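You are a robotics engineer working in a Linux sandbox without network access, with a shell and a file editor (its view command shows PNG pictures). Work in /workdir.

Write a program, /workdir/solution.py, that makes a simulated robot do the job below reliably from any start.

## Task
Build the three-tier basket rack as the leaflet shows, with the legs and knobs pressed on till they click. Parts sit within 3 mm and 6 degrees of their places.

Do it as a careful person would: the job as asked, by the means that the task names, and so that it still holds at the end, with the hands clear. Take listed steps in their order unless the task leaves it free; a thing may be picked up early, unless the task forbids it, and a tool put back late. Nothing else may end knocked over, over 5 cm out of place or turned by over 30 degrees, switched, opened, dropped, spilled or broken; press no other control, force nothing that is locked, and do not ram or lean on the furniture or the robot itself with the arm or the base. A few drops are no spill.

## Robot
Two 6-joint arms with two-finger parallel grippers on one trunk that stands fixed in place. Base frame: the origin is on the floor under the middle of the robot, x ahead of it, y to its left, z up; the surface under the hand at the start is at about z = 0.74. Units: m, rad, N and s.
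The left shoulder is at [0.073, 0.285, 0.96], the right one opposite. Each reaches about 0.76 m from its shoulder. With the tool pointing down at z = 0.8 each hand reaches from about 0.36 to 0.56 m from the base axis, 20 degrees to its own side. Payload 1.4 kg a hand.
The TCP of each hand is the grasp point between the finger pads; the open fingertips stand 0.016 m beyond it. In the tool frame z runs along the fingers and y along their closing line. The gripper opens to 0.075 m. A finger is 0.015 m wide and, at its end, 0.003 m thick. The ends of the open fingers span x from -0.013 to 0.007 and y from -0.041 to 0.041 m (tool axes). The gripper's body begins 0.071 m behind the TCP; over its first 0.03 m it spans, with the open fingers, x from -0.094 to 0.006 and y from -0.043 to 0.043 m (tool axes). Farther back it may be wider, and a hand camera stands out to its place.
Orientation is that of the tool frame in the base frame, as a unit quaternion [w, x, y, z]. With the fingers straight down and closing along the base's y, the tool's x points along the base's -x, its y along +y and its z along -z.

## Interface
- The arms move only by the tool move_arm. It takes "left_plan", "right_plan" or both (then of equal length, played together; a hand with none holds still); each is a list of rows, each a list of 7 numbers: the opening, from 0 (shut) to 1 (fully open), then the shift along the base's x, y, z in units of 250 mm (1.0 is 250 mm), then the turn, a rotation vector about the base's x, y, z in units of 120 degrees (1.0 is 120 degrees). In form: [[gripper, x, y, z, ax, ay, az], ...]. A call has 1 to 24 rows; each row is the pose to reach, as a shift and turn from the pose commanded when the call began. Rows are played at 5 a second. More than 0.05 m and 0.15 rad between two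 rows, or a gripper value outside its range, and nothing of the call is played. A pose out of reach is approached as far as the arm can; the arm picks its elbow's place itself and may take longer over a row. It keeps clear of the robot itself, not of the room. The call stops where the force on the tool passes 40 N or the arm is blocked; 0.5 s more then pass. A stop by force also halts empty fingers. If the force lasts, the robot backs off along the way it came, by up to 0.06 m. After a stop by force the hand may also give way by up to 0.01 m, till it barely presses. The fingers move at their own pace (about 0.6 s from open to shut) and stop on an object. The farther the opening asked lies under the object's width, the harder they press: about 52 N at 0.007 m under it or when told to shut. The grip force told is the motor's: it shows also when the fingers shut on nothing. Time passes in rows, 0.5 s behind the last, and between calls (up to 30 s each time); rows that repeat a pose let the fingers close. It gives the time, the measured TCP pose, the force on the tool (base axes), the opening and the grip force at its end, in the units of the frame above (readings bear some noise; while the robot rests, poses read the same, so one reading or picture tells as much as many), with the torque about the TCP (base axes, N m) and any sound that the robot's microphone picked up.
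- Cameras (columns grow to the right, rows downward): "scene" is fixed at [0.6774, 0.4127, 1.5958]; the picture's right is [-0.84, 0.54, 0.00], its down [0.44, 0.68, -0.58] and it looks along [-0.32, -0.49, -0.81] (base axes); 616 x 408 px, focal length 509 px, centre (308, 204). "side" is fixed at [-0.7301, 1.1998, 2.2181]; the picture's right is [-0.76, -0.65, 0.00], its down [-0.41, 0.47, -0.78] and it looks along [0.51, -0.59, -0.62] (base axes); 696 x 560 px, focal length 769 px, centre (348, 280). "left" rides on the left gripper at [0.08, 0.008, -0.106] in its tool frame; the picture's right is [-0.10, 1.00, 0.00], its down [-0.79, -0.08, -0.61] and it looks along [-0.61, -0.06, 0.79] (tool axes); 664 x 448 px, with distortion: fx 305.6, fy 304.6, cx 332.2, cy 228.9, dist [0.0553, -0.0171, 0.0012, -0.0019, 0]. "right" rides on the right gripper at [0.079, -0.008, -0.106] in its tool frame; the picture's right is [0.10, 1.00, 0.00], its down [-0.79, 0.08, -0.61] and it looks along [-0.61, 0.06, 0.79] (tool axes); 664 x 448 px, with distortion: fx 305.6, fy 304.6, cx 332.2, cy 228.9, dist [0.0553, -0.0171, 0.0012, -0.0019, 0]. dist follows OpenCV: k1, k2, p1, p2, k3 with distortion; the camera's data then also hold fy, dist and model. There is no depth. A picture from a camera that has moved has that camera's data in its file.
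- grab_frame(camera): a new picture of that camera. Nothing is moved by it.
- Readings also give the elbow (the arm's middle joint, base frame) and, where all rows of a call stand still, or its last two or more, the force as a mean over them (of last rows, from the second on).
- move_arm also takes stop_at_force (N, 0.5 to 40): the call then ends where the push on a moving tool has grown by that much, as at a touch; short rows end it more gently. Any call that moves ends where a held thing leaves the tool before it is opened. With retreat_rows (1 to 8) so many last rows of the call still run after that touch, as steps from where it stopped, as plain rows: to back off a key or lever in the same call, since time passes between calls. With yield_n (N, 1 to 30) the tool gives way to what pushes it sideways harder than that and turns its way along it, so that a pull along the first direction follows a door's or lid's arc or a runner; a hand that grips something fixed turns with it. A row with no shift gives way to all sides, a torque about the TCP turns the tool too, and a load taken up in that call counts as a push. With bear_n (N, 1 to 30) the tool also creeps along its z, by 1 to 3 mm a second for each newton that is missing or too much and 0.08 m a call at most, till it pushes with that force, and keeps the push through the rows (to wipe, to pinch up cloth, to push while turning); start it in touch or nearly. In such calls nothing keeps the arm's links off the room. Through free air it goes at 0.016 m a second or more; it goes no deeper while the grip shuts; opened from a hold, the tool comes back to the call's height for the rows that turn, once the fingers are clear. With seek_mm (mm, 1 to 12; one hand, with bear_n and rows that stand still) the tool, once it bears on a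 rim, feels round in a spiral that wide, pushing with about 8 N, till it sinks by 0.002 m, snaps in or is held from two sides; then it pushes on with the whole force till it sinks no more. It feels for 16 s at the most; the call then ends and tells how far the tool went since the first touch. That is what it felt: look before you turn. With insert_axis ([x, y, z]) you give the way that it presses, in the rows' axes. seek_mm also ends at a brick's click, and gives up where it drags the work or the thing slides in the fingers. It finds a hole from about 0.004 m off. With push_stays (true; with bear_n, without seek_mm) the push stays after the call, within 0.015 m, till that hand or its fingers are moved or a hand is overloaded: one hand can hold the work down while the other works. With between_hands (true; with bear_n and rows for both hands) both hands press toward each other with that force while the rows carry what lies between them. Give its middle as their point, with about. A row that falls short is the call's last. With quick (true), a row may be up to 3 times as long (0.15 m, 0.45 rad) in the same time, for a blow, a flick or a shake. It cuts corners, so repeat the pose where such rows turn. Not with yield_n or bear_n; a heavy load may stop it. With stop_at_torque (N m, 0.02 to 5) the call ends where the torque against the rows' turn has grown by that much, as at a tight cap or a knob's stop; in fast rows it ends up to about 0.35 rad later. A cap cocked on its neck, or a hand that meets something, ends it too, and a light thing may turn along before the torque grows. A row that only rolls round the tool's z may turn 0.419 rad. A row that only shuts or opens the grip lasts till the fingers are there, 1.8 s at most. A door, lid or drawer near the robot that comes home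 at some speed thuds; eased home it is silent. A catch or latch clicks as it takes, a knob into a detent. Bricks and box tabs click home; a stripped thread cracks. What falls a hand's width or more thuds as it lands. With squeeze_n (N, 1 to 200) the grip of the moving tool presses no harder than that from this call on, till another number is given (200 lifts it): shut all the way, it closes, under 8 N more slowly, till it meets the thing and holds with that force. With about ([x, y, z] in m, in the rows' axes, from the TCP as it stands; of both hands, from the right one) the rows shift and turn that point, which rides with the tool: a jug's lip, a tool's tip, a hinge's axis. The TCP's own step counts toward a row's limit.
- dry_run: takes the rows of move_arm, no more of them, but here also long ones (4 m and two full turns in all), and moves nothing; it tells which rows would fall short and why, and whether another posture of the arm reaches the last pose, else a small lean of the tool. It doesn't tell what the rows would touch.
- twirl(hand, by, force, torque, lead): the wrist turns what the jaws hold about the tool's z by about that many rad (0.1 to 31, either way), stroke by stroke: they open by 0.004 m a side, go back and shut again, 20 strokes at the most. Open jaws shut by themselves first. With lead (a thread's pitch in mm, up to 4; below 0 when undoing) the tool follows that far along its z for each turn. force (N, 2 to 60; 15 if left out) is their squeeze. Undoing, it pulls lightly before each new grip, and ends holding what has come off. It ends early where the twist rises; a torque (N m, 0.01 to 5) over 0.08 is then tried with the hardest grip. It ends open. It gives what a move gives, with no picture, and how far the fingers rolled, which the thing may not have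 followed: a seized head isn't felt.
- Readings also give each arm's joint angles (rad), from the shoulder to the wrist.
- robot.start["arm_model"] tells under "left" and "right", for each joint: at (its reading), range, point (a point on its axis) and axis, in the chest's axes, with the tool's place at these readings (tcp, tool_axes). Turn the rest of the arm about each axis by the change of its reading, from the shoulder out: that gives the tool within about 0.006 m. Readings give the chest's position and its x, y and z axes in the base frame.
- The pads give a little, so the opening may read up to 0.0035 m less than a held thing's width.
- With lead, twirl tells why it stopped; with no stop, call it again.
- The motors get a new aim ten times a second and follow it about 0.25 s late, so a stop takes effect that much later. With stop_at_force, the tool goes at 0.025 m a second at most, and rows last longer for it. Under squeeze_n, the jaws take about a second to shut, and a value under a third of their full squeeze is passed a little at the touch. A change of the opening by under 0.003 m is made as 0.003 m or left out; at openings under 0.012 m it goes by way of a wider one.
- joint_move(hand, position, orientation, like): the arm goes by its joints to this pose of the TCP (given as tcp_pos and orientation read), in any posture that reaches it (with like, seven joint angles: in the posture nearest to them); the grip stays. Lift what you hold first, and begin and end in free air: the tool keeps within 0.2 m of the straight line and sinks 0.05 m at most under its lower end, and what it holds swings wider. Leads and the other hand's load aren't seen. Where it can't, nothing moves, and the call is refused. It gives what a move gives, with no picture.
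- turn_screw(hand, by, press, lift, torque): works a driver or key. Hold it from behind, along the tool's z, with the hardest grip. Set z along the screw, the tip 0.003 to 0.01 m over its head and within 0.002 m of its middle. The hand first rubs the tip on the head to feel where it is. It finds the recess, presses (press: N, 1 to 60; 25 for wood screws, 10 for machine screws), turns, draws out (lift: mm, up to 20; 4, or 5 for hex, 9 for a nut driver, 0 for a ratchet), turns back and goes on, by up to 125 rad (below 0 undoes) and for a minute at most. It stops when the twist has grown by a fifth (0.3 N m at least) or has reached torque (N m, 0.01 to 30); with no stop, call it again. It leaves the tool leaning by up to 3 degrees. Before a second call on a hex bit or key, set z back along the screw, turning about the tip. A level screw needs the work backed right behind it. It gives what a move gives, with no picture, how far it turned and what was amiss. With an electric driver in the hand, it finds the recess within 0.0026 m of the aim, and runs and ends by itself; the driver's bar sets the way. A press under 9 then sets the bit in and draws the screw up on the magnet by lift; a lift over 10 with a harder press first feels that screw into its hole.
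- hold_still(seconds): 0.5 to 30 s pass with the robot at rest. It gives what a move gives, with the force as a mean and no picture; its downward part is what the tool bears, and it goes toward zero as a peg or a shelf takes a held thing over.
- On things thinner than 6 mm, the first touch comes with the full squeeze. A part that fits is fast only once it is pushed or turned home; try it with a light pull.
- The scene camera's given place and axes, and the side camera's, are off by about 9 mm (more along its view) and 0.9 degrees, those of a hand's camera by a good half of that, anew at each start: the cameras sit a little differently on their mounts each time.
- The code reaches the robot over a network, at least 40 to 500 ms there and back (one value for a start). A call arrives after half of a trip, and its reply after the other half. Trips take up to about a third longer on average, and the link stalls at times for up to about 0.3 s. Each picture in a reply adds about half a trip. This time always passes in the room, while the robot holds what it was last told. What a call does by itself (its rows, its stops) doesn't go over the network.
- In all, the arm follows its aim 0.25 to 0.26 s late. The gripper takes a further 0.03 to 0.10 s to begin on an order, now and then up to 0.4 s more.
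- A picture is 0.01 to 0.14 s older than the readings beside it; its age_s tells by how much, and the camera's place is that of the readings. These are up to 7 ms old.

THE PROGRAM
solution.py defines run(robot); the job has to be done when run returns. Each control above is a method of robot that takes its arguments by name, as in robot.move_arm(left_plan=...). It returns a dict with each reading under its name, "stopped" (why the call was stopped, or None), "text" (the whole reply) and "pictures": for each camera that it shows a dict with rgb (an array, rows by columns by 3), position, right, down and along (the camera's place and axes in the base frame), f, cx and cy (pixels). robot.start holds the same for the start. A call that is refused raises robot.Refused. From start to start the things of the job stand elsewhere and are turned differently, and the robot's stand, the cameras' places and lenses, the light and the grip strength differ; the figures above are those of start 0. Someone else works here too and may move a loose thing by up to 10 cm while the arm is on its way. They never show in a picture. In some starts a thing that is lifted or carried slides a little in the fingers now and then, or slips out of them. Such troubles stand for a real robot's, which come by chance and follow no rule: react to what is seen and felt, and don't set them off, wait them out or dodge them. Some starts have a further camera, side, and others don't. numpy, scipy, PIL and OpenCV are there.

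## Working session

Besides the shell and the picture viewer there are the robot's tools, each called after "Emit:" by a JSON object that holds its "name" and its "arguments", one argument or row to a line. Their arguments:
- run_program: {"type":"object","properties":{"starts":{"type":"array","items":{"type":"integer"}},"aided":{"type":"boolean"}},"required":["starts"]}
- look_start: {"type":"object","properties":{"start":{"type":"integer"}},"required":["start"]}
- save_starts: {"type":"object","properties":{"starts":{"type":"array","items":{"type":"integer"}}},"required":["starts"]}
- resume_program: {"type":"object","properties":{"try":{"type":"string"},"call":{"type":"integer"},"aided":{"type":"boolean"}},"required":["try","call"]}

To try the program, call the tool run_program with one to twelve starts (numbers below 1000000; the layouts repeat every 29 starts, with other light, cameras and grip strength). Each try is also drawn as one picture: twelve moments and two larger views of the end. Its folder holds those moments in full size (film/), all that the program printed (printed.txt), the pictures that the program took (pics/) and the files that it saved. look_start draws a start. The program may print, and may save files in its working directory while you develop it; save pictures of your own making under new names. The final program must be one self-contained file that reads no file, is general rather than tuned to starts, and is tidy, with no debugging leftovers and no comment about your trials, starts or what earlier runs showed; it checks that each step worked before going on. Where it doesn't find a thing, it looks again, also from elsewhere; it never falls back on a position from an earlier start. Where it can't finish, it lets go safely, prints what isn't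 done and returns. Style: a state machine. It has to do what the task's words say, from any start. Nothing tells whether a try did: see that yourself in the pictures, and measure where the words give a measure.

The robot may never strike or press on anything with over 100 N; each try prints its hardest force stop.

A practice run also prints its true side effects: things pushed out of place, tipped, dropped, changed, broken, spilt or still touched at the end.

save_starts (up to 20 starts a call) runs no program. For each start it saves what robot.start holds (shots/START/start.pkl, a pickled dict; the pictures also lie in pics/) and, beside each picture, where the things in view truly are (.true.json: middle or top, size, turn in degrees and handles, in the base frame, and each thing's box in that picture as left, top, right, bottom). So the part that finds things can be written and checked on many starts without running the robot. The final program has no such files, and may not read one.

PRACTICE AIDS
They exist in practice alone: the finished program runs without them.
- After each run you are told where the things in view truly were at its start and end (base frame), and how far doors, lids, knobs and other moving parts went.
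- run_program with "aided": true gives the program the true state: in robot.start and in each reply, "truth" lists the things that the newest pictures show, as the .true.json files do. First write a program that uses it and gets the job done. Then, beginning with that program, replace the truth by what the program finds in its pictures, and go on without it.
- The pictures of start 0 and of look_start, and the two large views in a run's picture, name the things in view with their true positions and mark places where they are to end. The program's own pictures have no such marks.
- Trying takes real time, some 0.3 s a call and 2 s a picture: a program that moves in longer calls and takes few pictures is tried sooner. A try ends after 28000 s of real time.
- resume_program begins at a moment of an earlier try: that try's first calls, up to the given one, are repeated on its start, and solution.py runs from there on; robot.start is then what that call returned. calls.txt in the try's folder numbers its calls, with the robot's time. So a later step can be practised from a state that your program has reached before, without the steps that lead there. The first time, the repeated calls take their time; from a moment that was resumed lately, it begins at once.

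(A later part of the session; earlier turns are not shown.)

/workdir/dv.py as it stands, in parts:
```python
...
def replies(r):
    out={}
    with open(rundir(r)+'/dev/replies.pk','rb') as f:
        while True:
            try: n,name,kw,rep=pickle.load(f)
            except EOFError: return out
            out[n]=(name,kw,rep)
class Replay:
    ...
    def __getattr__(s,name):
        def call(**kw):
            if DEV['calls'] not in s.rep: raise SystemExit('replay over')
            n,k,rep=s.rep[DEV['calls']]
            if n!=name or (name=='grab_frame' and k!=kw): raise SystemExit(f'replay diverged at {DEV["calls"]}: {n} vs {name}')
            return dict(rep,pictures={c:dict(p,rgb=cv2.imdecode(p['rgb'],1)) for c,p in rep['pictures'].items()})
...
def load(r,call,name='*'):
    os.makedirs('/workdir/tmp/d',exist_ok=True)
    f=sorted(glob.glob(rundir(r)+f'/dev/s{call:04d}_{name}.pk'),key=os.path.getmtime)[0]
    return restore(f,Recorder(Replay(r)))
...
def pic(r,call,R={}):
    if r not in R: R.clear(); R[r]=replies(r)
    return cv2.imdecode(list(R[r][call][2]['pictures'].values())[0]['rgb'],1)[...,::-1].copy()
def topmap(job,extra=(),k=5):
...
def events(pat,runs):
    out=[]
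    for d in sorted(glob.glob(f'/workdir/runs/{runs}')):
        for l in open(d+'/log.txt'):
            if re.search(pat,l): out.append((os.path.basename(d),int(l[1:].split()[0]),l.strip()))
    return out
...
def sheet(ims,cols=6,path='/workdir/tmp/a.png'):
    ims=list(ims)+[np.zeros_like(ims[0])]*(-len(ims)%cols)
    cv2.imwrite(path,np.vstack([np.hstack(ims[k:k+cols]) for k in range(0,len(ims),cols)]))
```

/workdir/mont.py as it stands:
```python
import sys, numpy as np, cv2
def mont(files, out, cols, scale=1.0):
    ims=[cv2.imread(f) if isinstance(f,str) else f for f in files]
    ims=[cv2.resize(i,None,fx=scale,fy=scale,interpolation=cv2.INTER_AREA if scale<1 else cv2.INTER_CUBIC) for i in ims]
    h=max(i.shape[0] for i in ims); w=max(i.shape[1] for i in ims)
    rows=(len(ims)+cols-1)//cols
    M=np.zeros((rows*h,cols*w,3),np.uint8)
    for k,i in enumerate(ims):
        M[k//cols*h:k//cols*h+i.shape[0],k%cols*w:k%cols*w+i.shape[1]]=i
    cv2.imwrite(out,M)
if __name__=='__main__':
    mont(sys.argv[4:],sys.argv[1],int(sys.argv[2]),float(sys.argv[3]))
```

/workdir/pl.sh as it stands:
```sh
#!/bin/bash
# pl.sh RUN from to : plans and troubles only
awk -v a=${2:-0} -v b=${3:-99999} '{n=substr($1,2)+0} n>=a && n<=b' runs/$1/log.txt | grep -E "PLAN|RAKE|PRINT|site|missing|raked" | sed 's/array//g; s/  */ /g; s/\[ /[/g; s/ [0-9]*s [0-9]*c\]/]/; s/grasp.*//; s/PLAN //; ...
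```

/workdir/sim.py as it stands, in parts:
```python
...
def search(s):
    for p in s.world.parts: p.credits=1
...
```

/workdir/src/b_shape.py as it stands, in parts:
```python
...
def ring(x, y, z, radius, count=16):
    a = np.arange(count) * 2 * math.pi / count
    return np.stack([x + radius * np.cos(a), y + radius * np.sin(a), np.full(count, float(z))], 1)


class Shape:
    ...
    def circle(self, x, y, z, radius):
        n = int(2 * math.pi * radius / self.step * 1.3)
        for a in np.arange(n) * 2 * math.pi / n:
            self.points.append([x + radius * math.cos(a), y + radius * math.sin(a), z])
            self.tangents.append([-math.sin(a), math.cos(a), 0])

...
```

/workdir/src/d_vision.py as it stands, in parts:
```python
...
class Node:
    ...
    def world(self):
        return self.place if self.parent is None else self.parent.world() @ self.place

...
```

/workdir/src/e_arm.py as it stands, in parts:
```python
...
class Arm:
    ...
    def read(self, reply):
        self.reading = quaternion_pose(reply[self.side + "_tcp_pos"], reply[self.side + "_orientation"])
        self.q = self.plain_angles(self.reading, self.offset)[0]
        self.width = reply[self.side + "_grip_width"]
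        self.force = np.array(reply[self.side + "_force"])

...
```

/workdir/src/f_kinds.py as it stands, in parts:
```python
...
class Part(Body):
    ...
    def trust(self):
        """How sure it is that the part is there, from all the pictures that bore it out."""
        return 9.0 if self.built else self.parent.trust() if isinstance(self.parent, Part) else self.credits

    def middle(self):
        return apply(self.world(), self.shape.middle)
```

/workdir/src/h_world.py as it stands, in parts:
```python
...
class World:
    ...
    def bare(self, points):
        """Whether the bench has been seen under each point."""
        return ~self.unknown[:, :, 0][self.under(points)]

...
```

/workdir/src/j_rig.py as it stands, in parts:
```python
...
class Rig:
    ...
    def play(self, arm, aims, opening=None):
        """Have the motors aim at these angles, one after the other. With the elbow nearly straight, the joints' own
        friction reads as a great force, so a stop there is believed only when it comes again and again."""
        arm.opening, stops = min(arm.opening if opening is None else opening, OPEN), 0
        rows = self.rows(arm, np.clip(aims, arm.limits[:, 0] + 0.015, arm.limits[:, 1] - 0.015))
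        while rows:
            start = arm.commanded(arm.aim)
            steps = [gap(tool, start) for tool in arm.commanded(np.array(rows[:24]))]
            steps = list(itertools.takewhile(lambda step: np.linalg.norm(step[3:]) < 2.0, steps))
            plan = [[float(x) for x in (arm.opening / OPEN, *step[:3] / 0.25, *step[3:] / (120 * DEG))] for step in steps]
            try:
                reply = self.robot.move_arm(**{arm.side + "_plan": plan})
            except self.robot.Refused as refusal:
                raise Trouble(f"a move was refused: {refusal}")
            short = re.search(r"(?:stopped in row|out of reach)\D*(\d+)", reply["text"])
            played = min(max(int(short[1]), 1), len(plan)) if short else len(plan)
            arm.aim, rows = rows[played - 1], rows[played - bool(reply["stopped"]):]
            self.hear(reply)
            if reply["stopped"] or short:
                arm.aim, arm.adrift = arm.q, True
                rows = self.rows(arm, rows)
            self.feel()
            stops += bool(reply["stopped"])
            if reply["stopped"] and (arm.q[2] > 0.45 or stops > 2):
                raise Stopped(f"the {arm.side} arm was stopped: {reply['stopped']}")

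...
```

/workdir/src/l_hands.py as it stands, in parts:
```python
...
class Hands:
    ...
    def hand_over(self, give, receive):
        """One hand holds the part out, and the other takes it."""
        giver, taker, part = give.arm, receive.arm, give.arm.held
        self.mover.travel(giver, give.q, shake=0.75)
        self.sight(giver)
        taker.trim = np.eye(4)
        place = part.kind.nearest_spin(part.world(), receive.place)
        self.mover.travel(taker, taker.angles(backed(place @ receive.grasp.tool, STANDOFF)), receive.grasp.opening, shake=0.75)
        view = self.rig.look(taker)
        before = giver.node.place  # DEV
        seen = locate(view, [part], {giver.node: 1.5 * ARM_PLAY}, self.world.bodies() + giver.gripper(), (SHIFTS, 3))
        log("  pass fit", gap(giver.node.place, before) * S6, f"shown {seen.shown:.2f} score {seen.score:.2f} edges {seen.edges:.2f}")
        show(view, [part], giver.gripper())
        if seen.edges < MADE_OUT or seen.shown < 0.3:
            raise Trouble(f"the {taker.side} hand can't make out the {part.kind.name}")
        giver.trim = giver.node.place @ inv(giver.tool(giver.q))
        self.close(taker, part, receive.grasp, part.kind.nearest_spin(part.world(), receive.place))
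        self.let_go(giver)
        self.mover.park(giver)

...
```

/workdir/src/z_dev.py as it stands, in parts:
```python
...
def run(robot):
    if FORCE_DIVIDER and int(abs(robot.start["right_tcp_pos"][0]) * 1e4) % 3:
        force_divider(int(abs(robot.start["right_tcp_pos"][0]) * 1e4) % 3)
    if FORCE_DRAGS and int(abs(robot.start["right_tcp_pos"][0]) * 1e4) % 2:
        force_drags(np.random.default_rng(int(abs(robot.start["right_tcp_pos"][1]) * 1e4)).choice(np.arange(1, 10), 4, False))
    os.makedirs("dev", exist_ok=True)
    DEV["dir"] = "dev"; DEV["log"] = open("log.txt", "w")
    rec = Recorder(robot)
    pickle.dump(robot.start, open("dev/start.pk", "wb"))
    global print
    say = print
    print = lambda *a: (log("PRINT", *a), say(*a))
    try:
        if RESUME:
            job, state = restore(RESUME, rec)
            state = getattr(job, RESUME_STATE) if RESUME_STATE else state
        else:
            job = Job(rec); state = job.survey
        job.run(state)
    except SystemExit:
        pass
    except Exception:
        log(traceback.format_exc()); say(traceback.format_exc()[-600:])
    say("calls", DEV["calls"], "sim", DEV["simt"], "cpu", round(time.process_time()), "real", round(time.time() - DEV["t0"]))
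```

View /workdir/runs/031_start132/film.png

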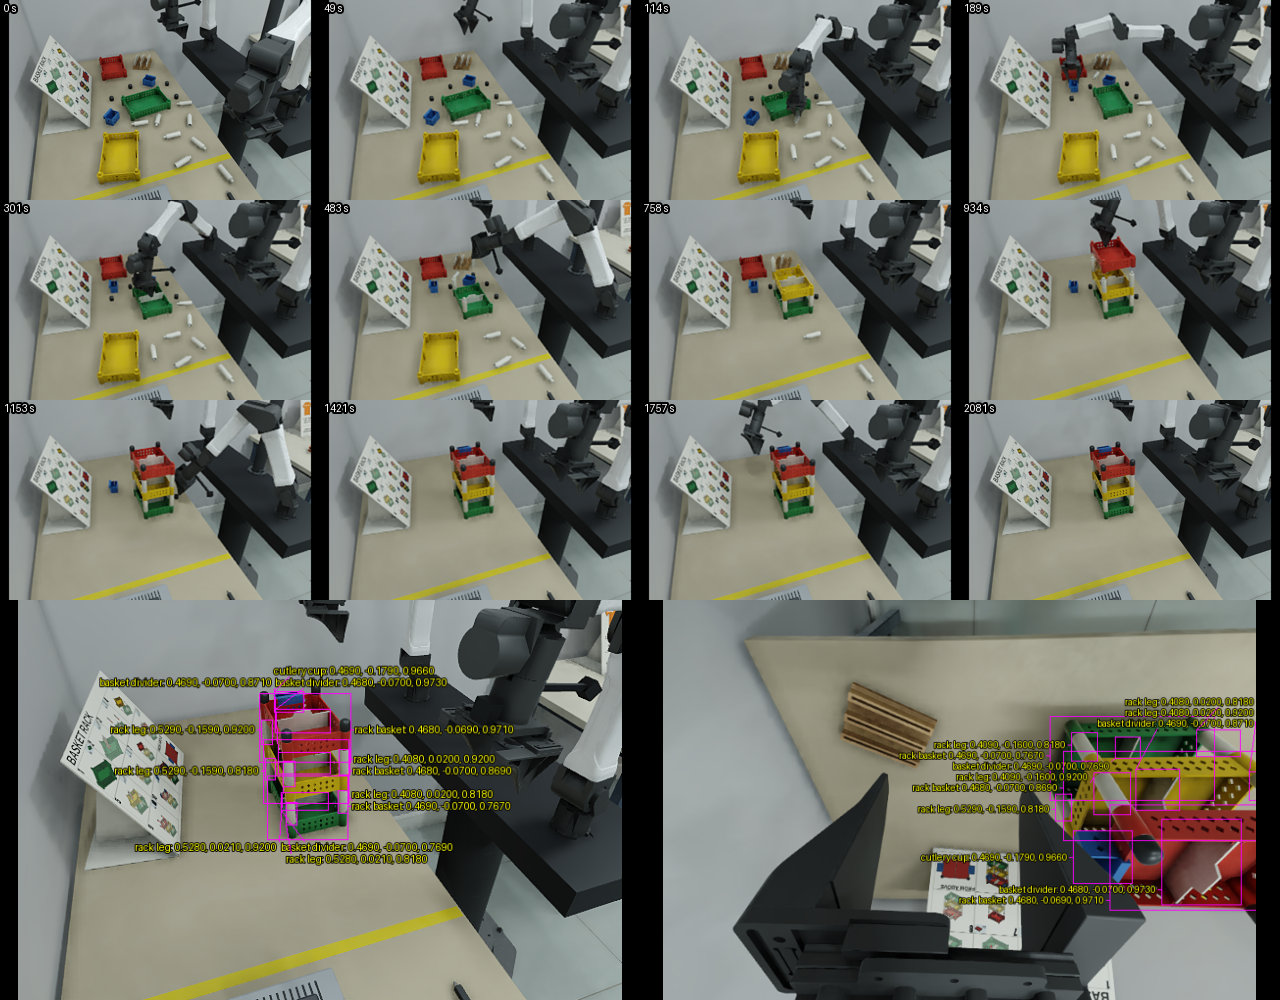

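```bash
cd /workdir; awk -F'[][ ]' '$2>=515 && $2<=540' runs/031_start132/log.txt | cut -c1-200 | sed 's/array//g' | head -40; cat > tmp/t.py <<'E'
exec(open('dv.py').read())
R=replies('031_start132')
cs=[c for c in range(519,538) if R[c][0]=='grab_frame']
ims=[]
for c in cs[:6]:
    im=pic('031_start132',c)[...,::-1].copy(); cv2.putText(im,str(c),(5,20),0,.7,(0,0,255),2); ims.append(cv2.resize(im,(498,336)))
sheet(ims,3)
for c in range(517,535):
    n,kw,rep=R[c]
    if n=='move_arm': print(c,list(kw)[0][:5],len(list(kw.values())[0]),rep['right_tcp_pos'],rep['right_grip_width'],rep.get('heard'))
E
python3 tmp/t.py
```

```text
[515 1185s 159c]   TEXT heard: snap
[515 1185s 159c] pressed 19 1 [ 1.69 -1.74  0.41 -0.72 -0.62 -0.  ]
[517 1188s 159c] STATE check
[517 1188s 159c] STATE decide
[517 1188s 160c] aside cup 3.9470728697806976
[517 1188s 160c] PLAN blue cup r c0.8 at[ 422. -241.  765.] tilt45 ->  spot r c0.9 at[ 336. -287.  765.] tilt45 grasp [ 0.  1. 25.] [ 0.   -0.71 -0.71]
[517 1188s 160c] STATE take
[520 1197s 161c] focus cup shown 1.00 score 0.99 edges 0.98 [-4.23  0.84  0.   -0.    0.    3.79] [ 0.   -0.   -1.73  0.02 -0.12 -0.  ]
[520 1197s 161c] restance [-4.16  0.76  0.    0.   -0.    3.79]
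[521 1201s 161c] at grasp [-0.16 -0.16 -0.97  0.07 -0.31 -0.  ]
[522 1202s 161c] closed 57.3 58.0
[523 1204s 161c] STATE put
[525 1212s 162c]   sag [-0.42  2.67  2.17 -1.82 -0.98  0.69] miss [-0.36 -0.1  -0.29]
[526 1212s 162c]   held cup shown 0.70 score 0.99 edges 1.00 [ 0.47  0.09  0.69 -0.04  0.35  0.2 ]
[528 1216s 162c] laid [ 0.35 -2.6   1.72 -0.81 -0.46 -0.27]
[531 1218s 162c] focus cup shown 1.00 score 0.98 edges 0.96 [0.93 1.55 0.   0.   0.   0.51] [-0.   -0.   -2.73 -0.09 -0.12 -0.  ]
[531 1218s 162c] STATE decide
[531 1218s 162c] PLAN blue cup r c0.4 at[ 346. -303.  768.] tilt18 ->  SEAT r c0.4 at[ 450. -203.  971.] tilt18 grasp [ -3. -17.  28.] [ 0.31  0.   -0.95]
[531 1218s 162c] STATE take
[534 1228s 163c] focus cup shown 1.00 score 0.13 edges 0.17 [-0.86  1.46  0.    0.    0.   -1.81] [ 0.   -0.   -0.44 -0.04 -0.03  0.  ]
[534 1228s 164c] PRINT the cup can't be made out where it was
[534 1228s 164c] STATE recover
[534 1228s 164c] STATE decide
[534 1228s 165c] STATE search
[534 1228s 165c] missing [('cup', 'blue')]
[538 1240s 165c] STATE decide
[538 1240s 166c] STATE search
[538 1240s 166c] missing [('cup', 'blue')]
[540 1245s 166c] STATE decide
[540 1245s 167c] STATE search
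[540 1245s 167c] missing [('cup', 'blue')]
517 left_ 5 [0.291, -0.3396, 1.0672] 0.0374 None
518 left_ 11 [0.291, -0.3397, 1.0673] 0.0374 None
519 right 21 [0.4141, -0.2558, 0.8157] 0.0744 None
521 right 12 [0.4346, -0.2328, 0.7853] 0.0744 None
522 right 2 [0.4348, -0.2332, 0.7854] 0.0573 None
523 right 3 [0.4347, -0.2337, 0.8049] 0.0573 None
524 right 24 [0.3518, -0.271, 0.7917] 0.0573 None
525 right 7 [0.3543, -0.2703, 0.7926] 0.0573 None
527 right 4 [0.353, -0.2695, 0.7765] 0.0573 None
528 right 7 [0.3548, -0.272, 0.7752] 0.0573 None
529 right 2 [0.3547, -0.2718, 0.7747] 0.0742 None
530 right 6 [0.3329, -0.2431, 0.8011] 0.0742 None
532 right 24 [0.34, -0.3003, 0.8224] 0.057 None
533 right 8 [0.3462, -0.2992, 0.8218] 0.057 None
```

View /workdir/tmp/a.png

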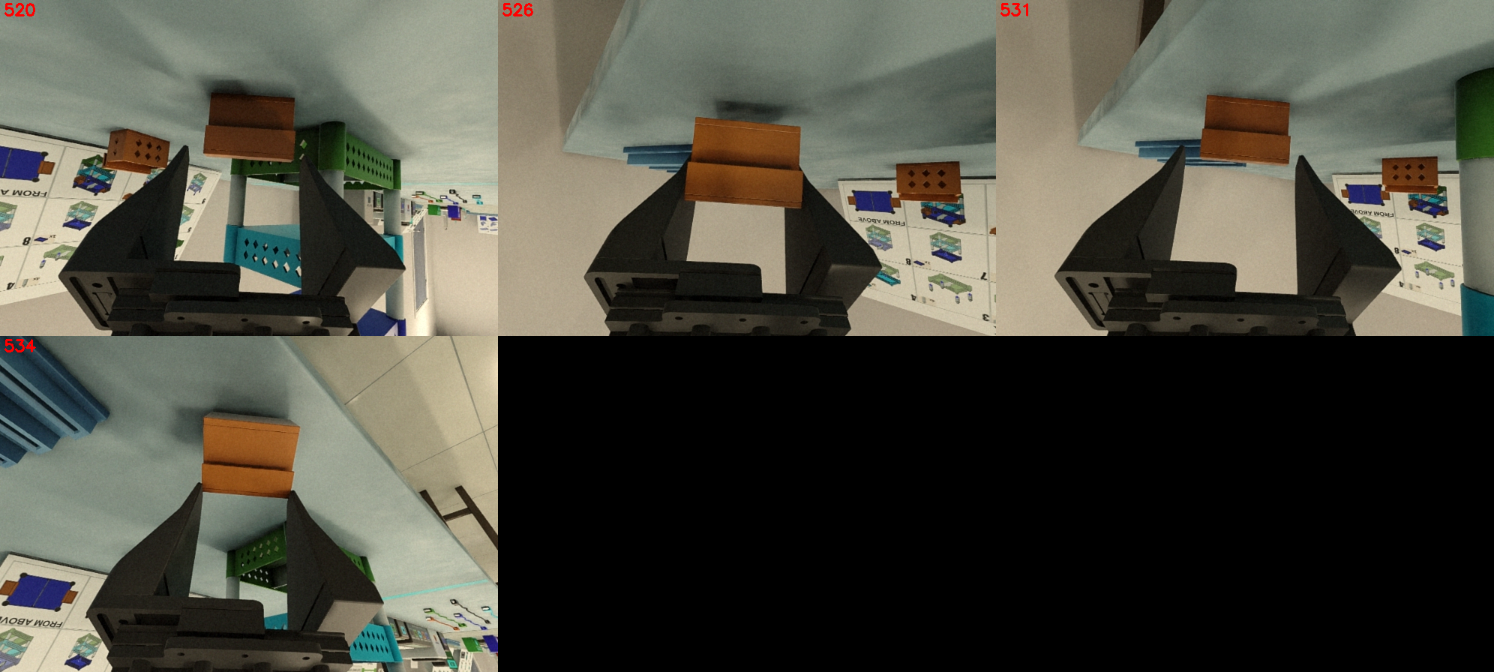

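```bash
cd /workdir; for s in 125 133 142 134; do echo == $s; ./pl.sh 031_start$s | grep -B1 -A1 PRINT | grep -v "^--" | cut -c1-140; done
```

```text
== 125
[55] leg r c2.2 at[613 -27 757] tilt36 -> spot r c2.3 at[467 -456 757] tilt36 
[64] PRINT the leg has slid in the fingers
[64] leg r c0.0 at[464 -460 784] tilt37 -> spot r c0.5 at[330 -207 785] tilt36 
[67] PRINT the leg has slid in the fingers
[67] leg r c0.0 at[331 -206 804] tilt35 -> spot r c0.8 at[368 166 763] tilt49 
[70] PRINT the leg has slid in the fingers
[70] leg r c0.0 at[368 165 782] tilt49 -> spot r c0.4 at[328 85 811] tilt28 
[78] PRINT the leg can't be made out where it was
   searches x1
[320] black knob r c0.8 at[545 -36 762] tilt9 -> spot r c0.6 at[523 -281 762] tilt9 
[322] PRINT there is no room to grip the knob that way
[322] black knob r c0.8 at[551 -40 761] tilt18 -> spot r c0.6 at[526 -268 761] tilt18 
[329] PRINT the fingers didn't get the knob
[329] black knob r c1.8 at[549 -40 761] tilt18 -> spot r c0.6 at[524 -273 761] tilt18 
[331] PRINT there is no room to grip the knob that way
   searches x1
[473] red basket r c0.7 at[557 -318 771] tilt36 -> SEAT r c0.7 at[404 30 974] tilt36 
[484] PRINT the basket has slid in the fingers
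[484] red basket r c0.0 at[403 33 1028] tilt35 -> SEAT r c1.3 at[404 30 984] tilt34 
[627] blue cup r c0.6 at[398 193 766] tilt36 -> SEAT r c1.2 at[404 -181 969] tilt36 
[649] PRINT The rack is built.
== 133
[33] leg r c0.6 at[441 -31 760] tilt0 -> spot r c1.0 at[590 -365 760] tilt10 
[36] PRINT the leg can't be made out where it was
   searches x1
[138] black knob r c0.9 at[673 -235 759] tilt36 -> spot r c0.9 at[571 -257 759] tilt36 
[150] PRINT the knob can't be made out where it was
   searches x1
[358] leg l c0.6 at[374 185 760] tilt0 -> P -> SEAT r c0.6 at[530 59 933] tilt45 
[370] PRINT the right hand can't make out the leg
[370] leg l c0.0 at[333 49 868] tilt81 -> spot l c0.5 at[451 290 762] tilt1 
[400] leg l c1.1 at[613 384 760] tilt10 -> P -> SEAT r c0.2 at[410 -123 934] tilt18 
[406] PRINT the leg has slipped out of the left hand
   searches x1
[648] blue cup l c0.6 at[469 287 767] tilt27 -> SEAT l c0.5 at[460 100 971] tilt27 
[669] PRINT The rack is built.
== 142
[38] leg l c1.0 at[558 42 758] tilt27 -> spot l c1.1 at[475 423 758] tilt27 
[41] PRINT the leg can't be made out where it was
   searches x3
[342] leg l c0.6 at[334 375 760] tilt0 -> P -> SEAT r c0.3 at[397 60 933] tilt27 
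[375] PRINT no leg can be found
   searches x8
[400] PRINT no leg can be found
   searches x8
[424] PRINT no leg can be found
   searches x8
[447] PRINT no leg can be found
   searches x5
[462] leg l c0.6 at[258 345 760] tilt0 -> P -> SEAT r c0.2 at[394 -119 933] tilt18 
[472] PRINT the right hand can't make out the leg
[472] leg l c0.0 at[359 124 855] tilt48 -> P -> SEAT r c0.2 at[394 -119 933] tilt18 
[478] PRINT the right hand can't make out the leg
[478] leg l c0.0 at[389 148 846] tilt57 -> spot l c0.4 at[290 147 759] tilt1 
[661] blue cup l c0.6 at[326 127 767] tilt27 -> SEAT l c0.5 at[453 102 971] tilt27 
[683] PRINT The rack is built.
== 134
[64] leg l c2.5 at[640 40 757] tilt36 -> spot l c2.2 at[495 148 757] tilt36 
[67] PRINT there is no room to grip the leg that way
[67] site [0.46 -0.06] 90.0
[67] RAKE leg [666 33] l c4.2 at[686 24 758] tilt47 roll-31 pull60 beyond32
[70] PRINT there is no room to rake the leg nearer
[70] site [0.46 -0.06] 90.0
[81] leg l c1.7 at[613 -19 757] tilt36 -> spot l c1.7 at[479 291 757] tilt36 
[84] PRINT there is no room to grip the leg that way
[84] site [0.46 -0.06] 90.0
[84] leg l c3.5 at[638 39 757] tilt36 -> spot l c2.2 at[456 286 757] tilt36 
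[91] PRINT the leg has slid in the fingers
[91] leg l c0.0 at[458 284 785] tilt37 -> spot l c0.6 at[505 181 765] tilt38 
[276] black knob l c0.6 at[361 -113 762] tilt0 -> spot l c0.5 at[370 211 762] tilt0 
[280] PRINT the knob can't be made out where it was
   searches x2
[608] blue cup l c0.5 at[367 269 767] tilt27 -> SEAT l c0.5 at[456 116 971] tilt27 
[624] PRINT The rack is built.
```

```bash
cd /workdir; cat > tmp/t.py <<'E'
exec(open('dv.py').read())
ev=events("hand can't make out",'03[01]*')+events("hand can't make out",'029*')
ims=[]
for r,c,l in ev:
    pf=[x for x in events('pass fit',r) if x[1]==c]
    print(r,c,pf[-1][2][-90:])
    f=sorted(glob.glob(f'runs/{r}/dev/v{c:04d}_*'))[-1]
    im=cv2.imread(f)[60:460,250:750]; cv2.putText(im,f'{r} {c}',(5,15),0,.5,(0,0,255),1); ims.append(im)
sheet(ims,3)
import numpy as np
a=np.array([[float(x) for x in re.search(r'shown (\S+) score (\S+) edges (\S+)',l).groups()] for r,c,l in events('pass fit','03[01]*')])
print(len(a),np.percentile(a,[2,5,10,25,50],axis=0))
E
python3 tmp/t.py
```

```text
030_start116 379 3s 124c]   pass fit [ 0.25 -3.6   3.22 -0.07 -0.11 -0.  ] shown 0.24 score 0.59 edges 0.75
030_start117 414 2s 132c]   pass fit [ 1.07  3.43  1.46  0.    0.   -0.  ] shown 0.14 score 0.45 edges 0.91
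030_start120 333 2s 108c]   pass fit [-0.73  1.    1.98  0.   -0.11 -0.08] shown 0.30 score 0.54 edges 0.90
031_start130 341 [341 835s 122c]   pass fit [0. 0. 0. 0. 0. 0.] shown 0.85 score 0.61 edges 0.48
031_start133 370 7s 109c]   pass fit [ 0.39  2.83  0.05 -0.01 -0.01 -0.01] shown 0.15 score 0.65 edges 0.91
031_start142 472 4s 188c]   pass fit [-0.73  3.27 -1.25 -0.01 -0.   -0.01] shown 0.19 score 0.54 edges 1.00
031_start142 478 1s 190c]   pass fit [-1.15  1.08 -0.95 -0.01 -0.01 -0.02] shown 0.19 score 0.69 edges 1.00
029_start112 305 28s 98c]   pass fit [-2.19  3.6   1.97 -0.   -0.07 -0.06] shown 0.25 score 0.44 edges 0.95
029_start112 404 [404 975s 118c]   pass fit [0. 0. 0. 0. 0. 0.] shown 0.89 score 0.44 edges 0.50
029_start98 450 [450 1096s 133c]   pass fit [0. 0. 0. 0. 0. 0.] shown 0.90 score 0.62 edges 0.50
87 [[0.18 0.17 0.6 ]
 [0.26 0.23 0.65]
 [0.42 0.39 0.73]
 [0.85 0.5  0.81]
 [0.89 0.62 0.86]]
```

View /workdir/tmp/a.png

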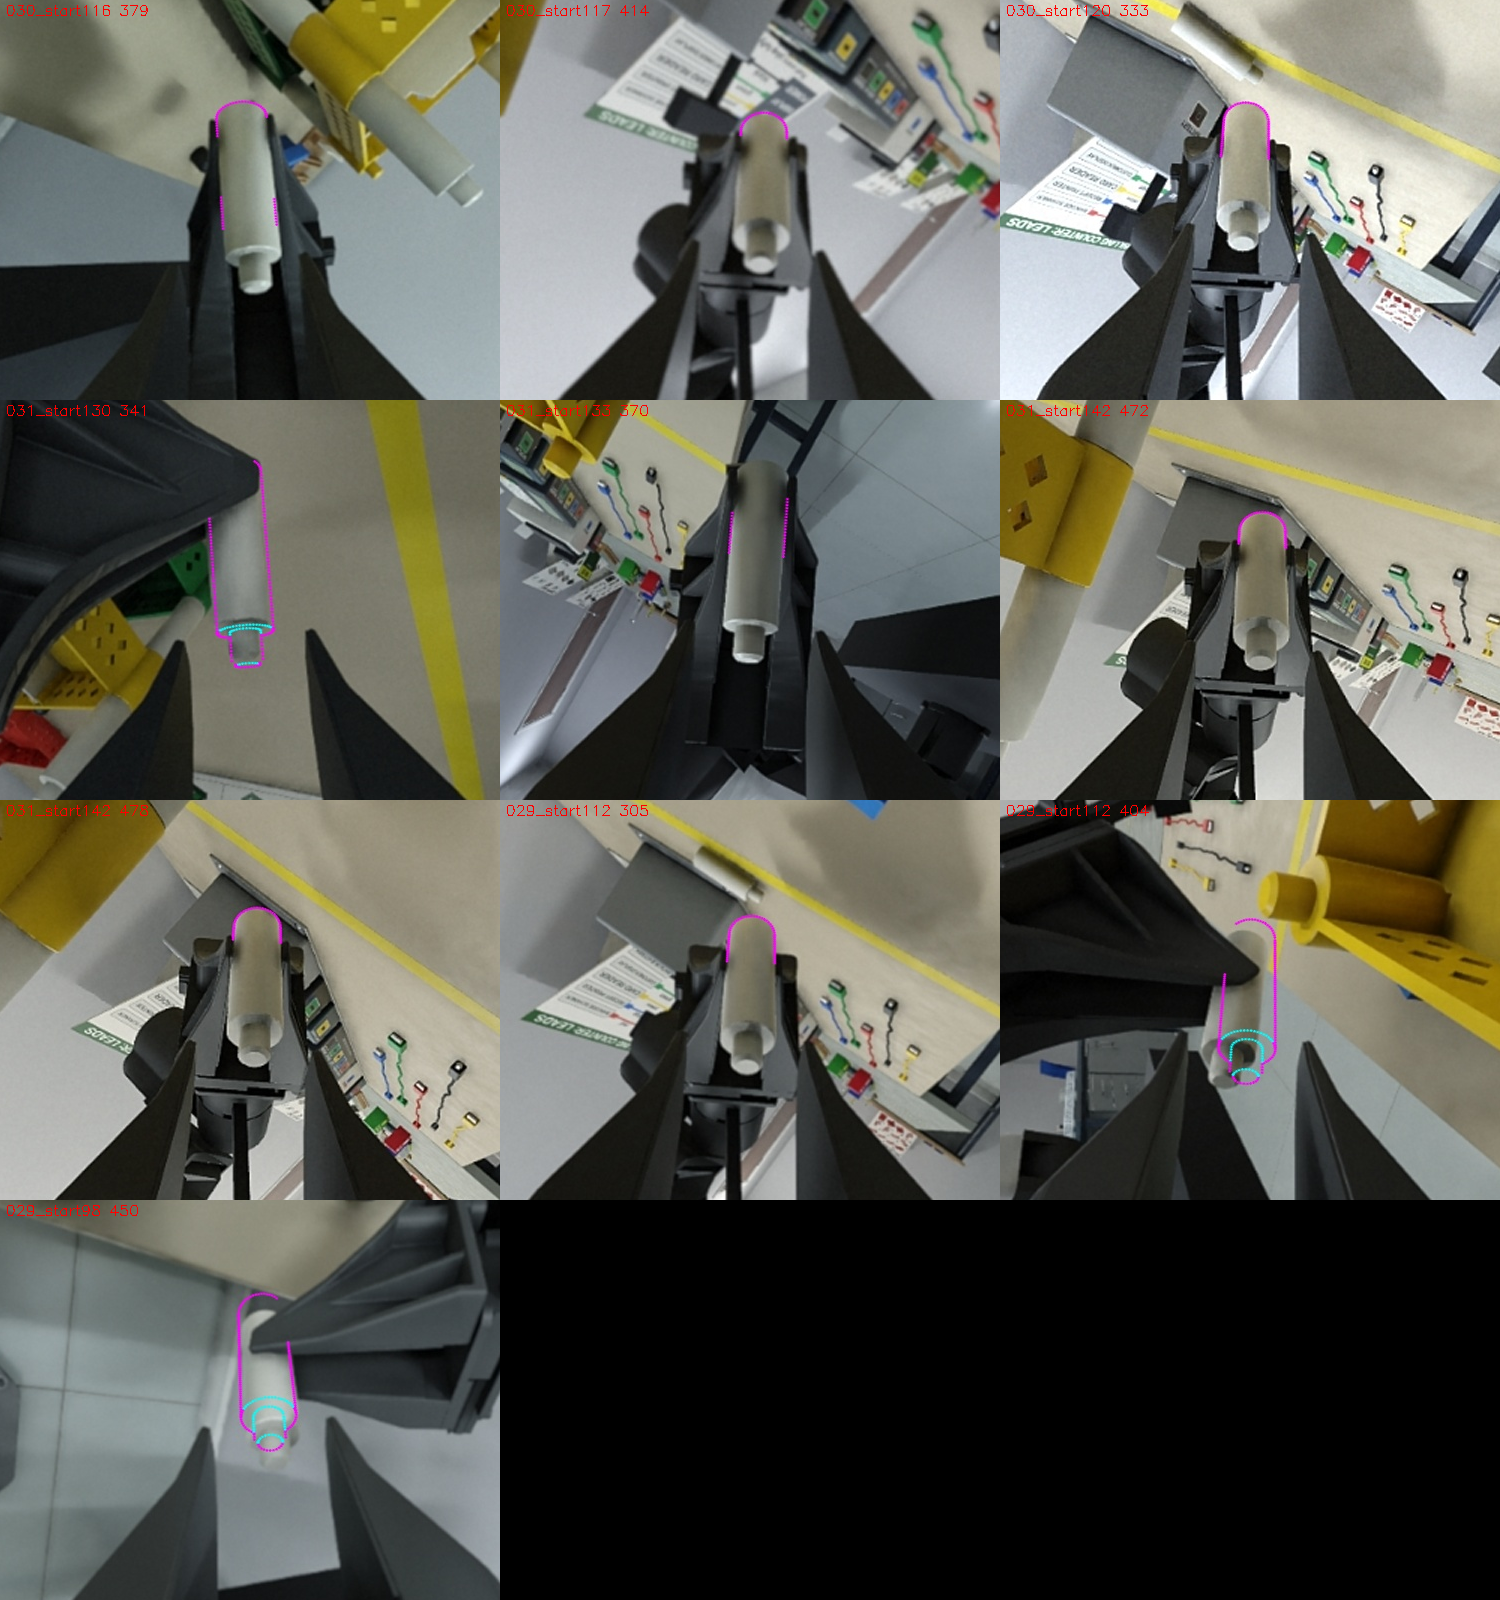

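```bash
cd /workdir; sed -n 1,175p src/d_vision.py
```

```text
# ---------------------------------------------------------------- vision

class Node:
    """A pose, given in its parent's axes or, without a parent, in the base frame."""

    def __init__(self, place, parent=None):
        self.place, self.parent = place, parent

    def world(self):
        return self.place if self.parent is None else self.parent.world() @ self.place

    def chain(self):
        return [self] + (self.parent.chain() if self.parent else [])

    def attach(self, parent):
        world = self.world()
        self.place, self.parent = world if parent is None else inv(parent.world()) @ world, parent


class Body(Node):
    """A shape of one colour at a pose."""

    def __init__(self, shape, colour, place, parent=None):
        super().__init__(place, parent)
        self.shape, self.colour = shape, colour


def sample(image, pixels):
    pixels = pixels.astype(np.float32)
    return cv2.remap(image, pixels[..., 0], pixels[..., 1], cv2.INTER_LINEAR, borderMode=cv2.BORDER_REPLICATE)


def disc(radius):
    return cv2.getStructuringElement(cv2.MORPH_ELLIPSE, (2 * radius + 1, 2 * radius + 1))


def camera_pose(picture):
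    axes = np.array([picture["right"], picture["down"], picture["along"]]).T
    return pose(picture["position"], Rotation.from_matrix(axes).as_matrix())


class View(Node):
    """One picture with its camera's pose and lens."""

    def __init__(self, picture, place, parent=None):
        super().__init__(place, parent)
        self.rgb = np.asarray(picture["rgb"], np.float32)
        self.height, self.width = self.rgb.shape[:2]
        self.focus = np.array([picture["f"], picture.get("fy", picture["f"])])
        self.centre = np.array([picture["cx"], picture["cy"]]) - 0.5
        self.lens = np.array(picture.get("dist", np.zeros(5)))
        self.open = np.ones((self.height, self.width), np.float32)
        self.table = np.array([150.0, 147.0, 128.0], np.float32)
        self.maps = {}

    def project(self, points):
        """Pixels of points given in the camera's axes."""
        z = np.maximum(points[..., 2], 1e-3)
        x, y = np.clip(points[..., 0] / z, -1.6, 1.6), np.clip(points[..., 1] / z, -1.6, 1.6)
        k1, k2, p1, p2, _ = self.lens
        r2 = x * x + y * y
        k = 1 + k1 * r2 + k2 * r2 * r2
        return np.stack([x * k + 2 * p1 * x * y + p2 * (r2 + 2 * x * x),
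                         y * k + p1 * (r2 + 2 * y * y) + 2 * p2 * x * y], -1) * self.focus + self.centre

    def ray(self, pixel):
        """The direction, in the base frame, in which a pixel looks."""
        d = np.append((pixel - self.centre) / self.focus, 1.0)
        for _ in range(4):
            d[:2] += (pixel - self.project(d)) / self.focus
        return self.world()[:3, :3] @ d

    def shown(self, points):
        """Pixels of points given in the camera's axes, and which of them lie in the free part of the picture."""
        pixels = self.project(points)
        ok = (points[..., 2] > 0.015) & (pixels > 3).all(-1) & (pixels < [self.width - 4, self.height - 4]).all(-1)
        at = pixels[ok].round().astype(int)
        ok[ok] = self.open[at[:, 1], at[:, 0]] > 0
        return pixels, ok

    def silhouette(self, shape, place, scale=1.0, origin=(0, 0), size=None):
        """The mask that a shape at a pose in the base frame covers, in a scaled window of the picture."""
        mask = np.zeros(size or (self.height, self.width), np.uint8)
        points = apply(inv(self.world()) @ place, shape.corners)
        pixels = ((self.project(points) - origin + 0.5) * scale - 0.5) * 16
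        start = 0
        for piece in shape.pieces:
            part = slice(start, start + len(piece))
            start += len(piece)
            if points[part, 2].max() > 0.015:
                cv2.fillConvexPoly(mask, cv2.convexHull(pixels[part].astype(np.int32)), 1, cv2.LINE_8, 4)
        return mask

    def cover(self, bodies, margin):
        """Leave out what these bodies hide."""
        for body in bodies:
            self.open[cv2.dilate(self.silhouette(body.shape, body.world()), disc(margin)) > 0] = 0

    def cover_balls(self, centres, radii):
        for centre, radius in zip(apply(inv(self.world()), centres), radii):
            sin = min(radius / np.linalg.norm(centre), 0.99)
            rim = ring(0, 0, math.sqrt(1 - sin * sin), sin) @ turn_onto(EZ, centre).T
            if rim[:, 2].max() > 0.5:
                cv2.fillConvexPoly(self.open, cv2.convexHull(self.project(rim).astype(np.int32)), 0)

    def point_at(self, pixel, z):
        """Where a pixel's ray meets the level z, or None."""
        eye, ray = self.world()[:3, 3], self.ray(np.asarray(pixel, float))
        return eye + ray * (z - eye[2]) / ray[2] if ray[2] * (z - eye[2]) > 1e-3 else None

    def table_colour(self):
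        """The most common colour where the bench should be, or None if too little of it shows."""
        x, y = np.meshgrid(np.arange(0.26, 0.62, 0.005), np.arange(-0.5, 0.4, 0.005))
        grid = np.stack([x.ravel(), y.ravel(), np.full(x.size, TABLE)], 1)
        pixels, ok = self.shown(apply(inv(self.world()), grid))
        if ok.sum() < 800:
            return None
        colours = np.log(sample(cv2.GaussianBlur(self.rgb, (0, 0), 1), pixels[ok][None])[0] + 3)
        hues = colours - colours.mean(1, keepdims=True)
        hue = np.array([0.05, 0.04, -0.09])
        for limit in (0.15, 0.08, 0.04, 0.03):
            near = np.linalg.norm(hues - hue, axis=1) < limit
            if near.sum() < 300:
                return None
            hue = np.median(hues[near], 0)
        return np.exp(np.median(colours[near], 0)) - 3

    def channels(self):
        """Light, blueness and redness, all 0 for the bench's colour, and the first two for the bench nearby."""
        if "channels" not in self.maps:
            r, g, b = cv2.split(np.log(cv2.GaussianBlur(self.rgb, (0, 0), 0.8) / self.table + 0.06) - 0.058)
            light, blue, red = (r + g + b) / 3, b - (r + g) / 2, r - g
            small = [cv2.resize(c, None, fx=0.25, fy=0.25, interpolation=cv2.INTER_AREA)
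                     for c in (light, blue, red, self.open)]
            local = [np.zeros_like(small[0])] * 2
            for limit in (0.045, 0.03, 0.022):
                bench = ((np.abs(small[1] - local[1]) < limit) & (np.abs(small[2]) < 0.04) & (small[3] > 0.9)
                         & (np.abs(small[0] - local[0]) < 8 * limit)).astype(np.float32)
                weight = cv2.GaussianBlur(bench, (0, 0), 6) + 0.02
                local = [cv2.GaussianBlur(c * bench, (0, 0), 6) / weight for c in small[:2]]
            self.maps["channels"] = [light, blue, red] + [cv2.resize(c, (self.width, self.height)) for c in local]
        return self.maps["channels"]

    def likeness(self, colour):
        """For each pixel, from -1 to 1, how much it looks like that colour; 0 where it is covered."""
        if colour not in self.maps:
            light, blue, red, local_light, local_blue = self.channels()
            tests = COLOURS[colour](light, blue, red, light - local_light, blue - local_blue)
            like = np.clip(np.minimum.reduce(tests), -1, 1)
            if colour in HOLED:
                _, labels, stats, _ = cv2.connectedComponentsWithStats((like < 0.3).astype(np.uint8), connectivity=4)
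                like[(stats[:, 4] < 150)[labels]] = 1
            self.maps[colour] = like
        return self.maps[colour] * self.open

    def edge_field(self):
        """For each pixel, the way that an edge nearby runs: its strength times cosine and sine of twice its angle."""
        gx, gy = (cv2.Sobel(cv2.GaussianBlur(self.rgb, (0, 0), 0.7), cv2.CV_32F, *order) / 8 for order in ((1, 0), (0, 1)))
        field = np.dstack([(gx * gx - gy * gy).sum(2), 2 * (gx * gy).sum(2)])
        return cv2.GaussianBlur(field * (self.open / (np.linalg.norm(field, axis=2) + 50))[..., None], (0, 0), 1.2)

    def scan(self, bodies, others, node, nudges, spread):
        """Move the node that the bodies ride on by the likely nudge that lays most of their edges on the picture's."""
        outlines = [self.outline(body, others) for body in bodies]
        points = np.vstack([apply(inv(node.world()) @ body.world(), o[0]) for body, o in zip(bodies, outlines)])
        every = len(points) // 400 + 1
        points, (nx, ny) = points[::every], np.vstack([o[2] for o in outlines])[::every].T
        if len(points):
            places = poses(node.place[:3, 3] + nudges[:, :3], Rotation.from_rotvec(nudges[:, 3:]).as_matrix() @ node.place[:3, :3])
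            cameras = inv(self.world()) @ node.world() @ inv(node.place) @ places
            field, ways, scores = self.edge_field(), np.stack([nx * nx - ny * ny, 2 * nx * ny], 1), []
            for chunk in np.array_split(cameras, len(cameras) // 1000 + 1):
                pixels = self.project(points @ np.swapaxes(chunk[:, :3, :3], 1, 2) + chunk[:, None, :3, 3])
```

```bash
cd /workdir; cat > tmp/t.py <<'E'
exec(open('dv.py').read())
r='031_start142'
job,st=load(r,375,'decide')
print(job.world.near)
for p in job.world.parts:
    if not p.built: print(p.kind.name,p.middle()*1e3//1,round(p.trust(),2),round(job.world.bare(ring(*p.middle(), p.shape.radius + 0.015)).mean(),2))
R=replies(r); ims=[]
for c in range(355,462):
    if R[c][0]=='grab_frame' and R[c][1]['camera']=='left':
        P=R[c][2]['pictures']['left']; im=cv2.imdecode(P['rgb'],1)[...,::-1].copy()
        d=np.array([0.242,0.356,0.75])-P['position']; z=d@P['along']
        u=(int(P['cx']+P['f']*(d@P['right'])/z),int(P['cy']+P['f']*(d@P['down'])/z))
        cv2.circle(im,u,40,(0,0,255),1); cv2.putText(im,str(c),(5,20),0,.7,(0,0,255),2); ims.append(cv2.resize(im,(332,224)))
print(len(ims)); sheet(ims,4)
cv2.imwrite('tmp/b.png',topmap(job))
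E
python3 tmp/t.py
```

```text
0.24000000000000005
basket [ 661. -426.  766.] 2.66 1.0
cup [ 437. -250.  762.] 2.35 1.0
knob [ 368. -274.  751.] 1.91 1.0
knob [ 603. -242.  751.] 2.44 1.0
knob [317. -78. 751.] 1.31 1.0
holder [ 364. -398.  750.] 0.61 1.0
cup [ 309. -189.  762.] 2.04 1.0
knob [299.  44. 751.] 1.92 1.0
16
```

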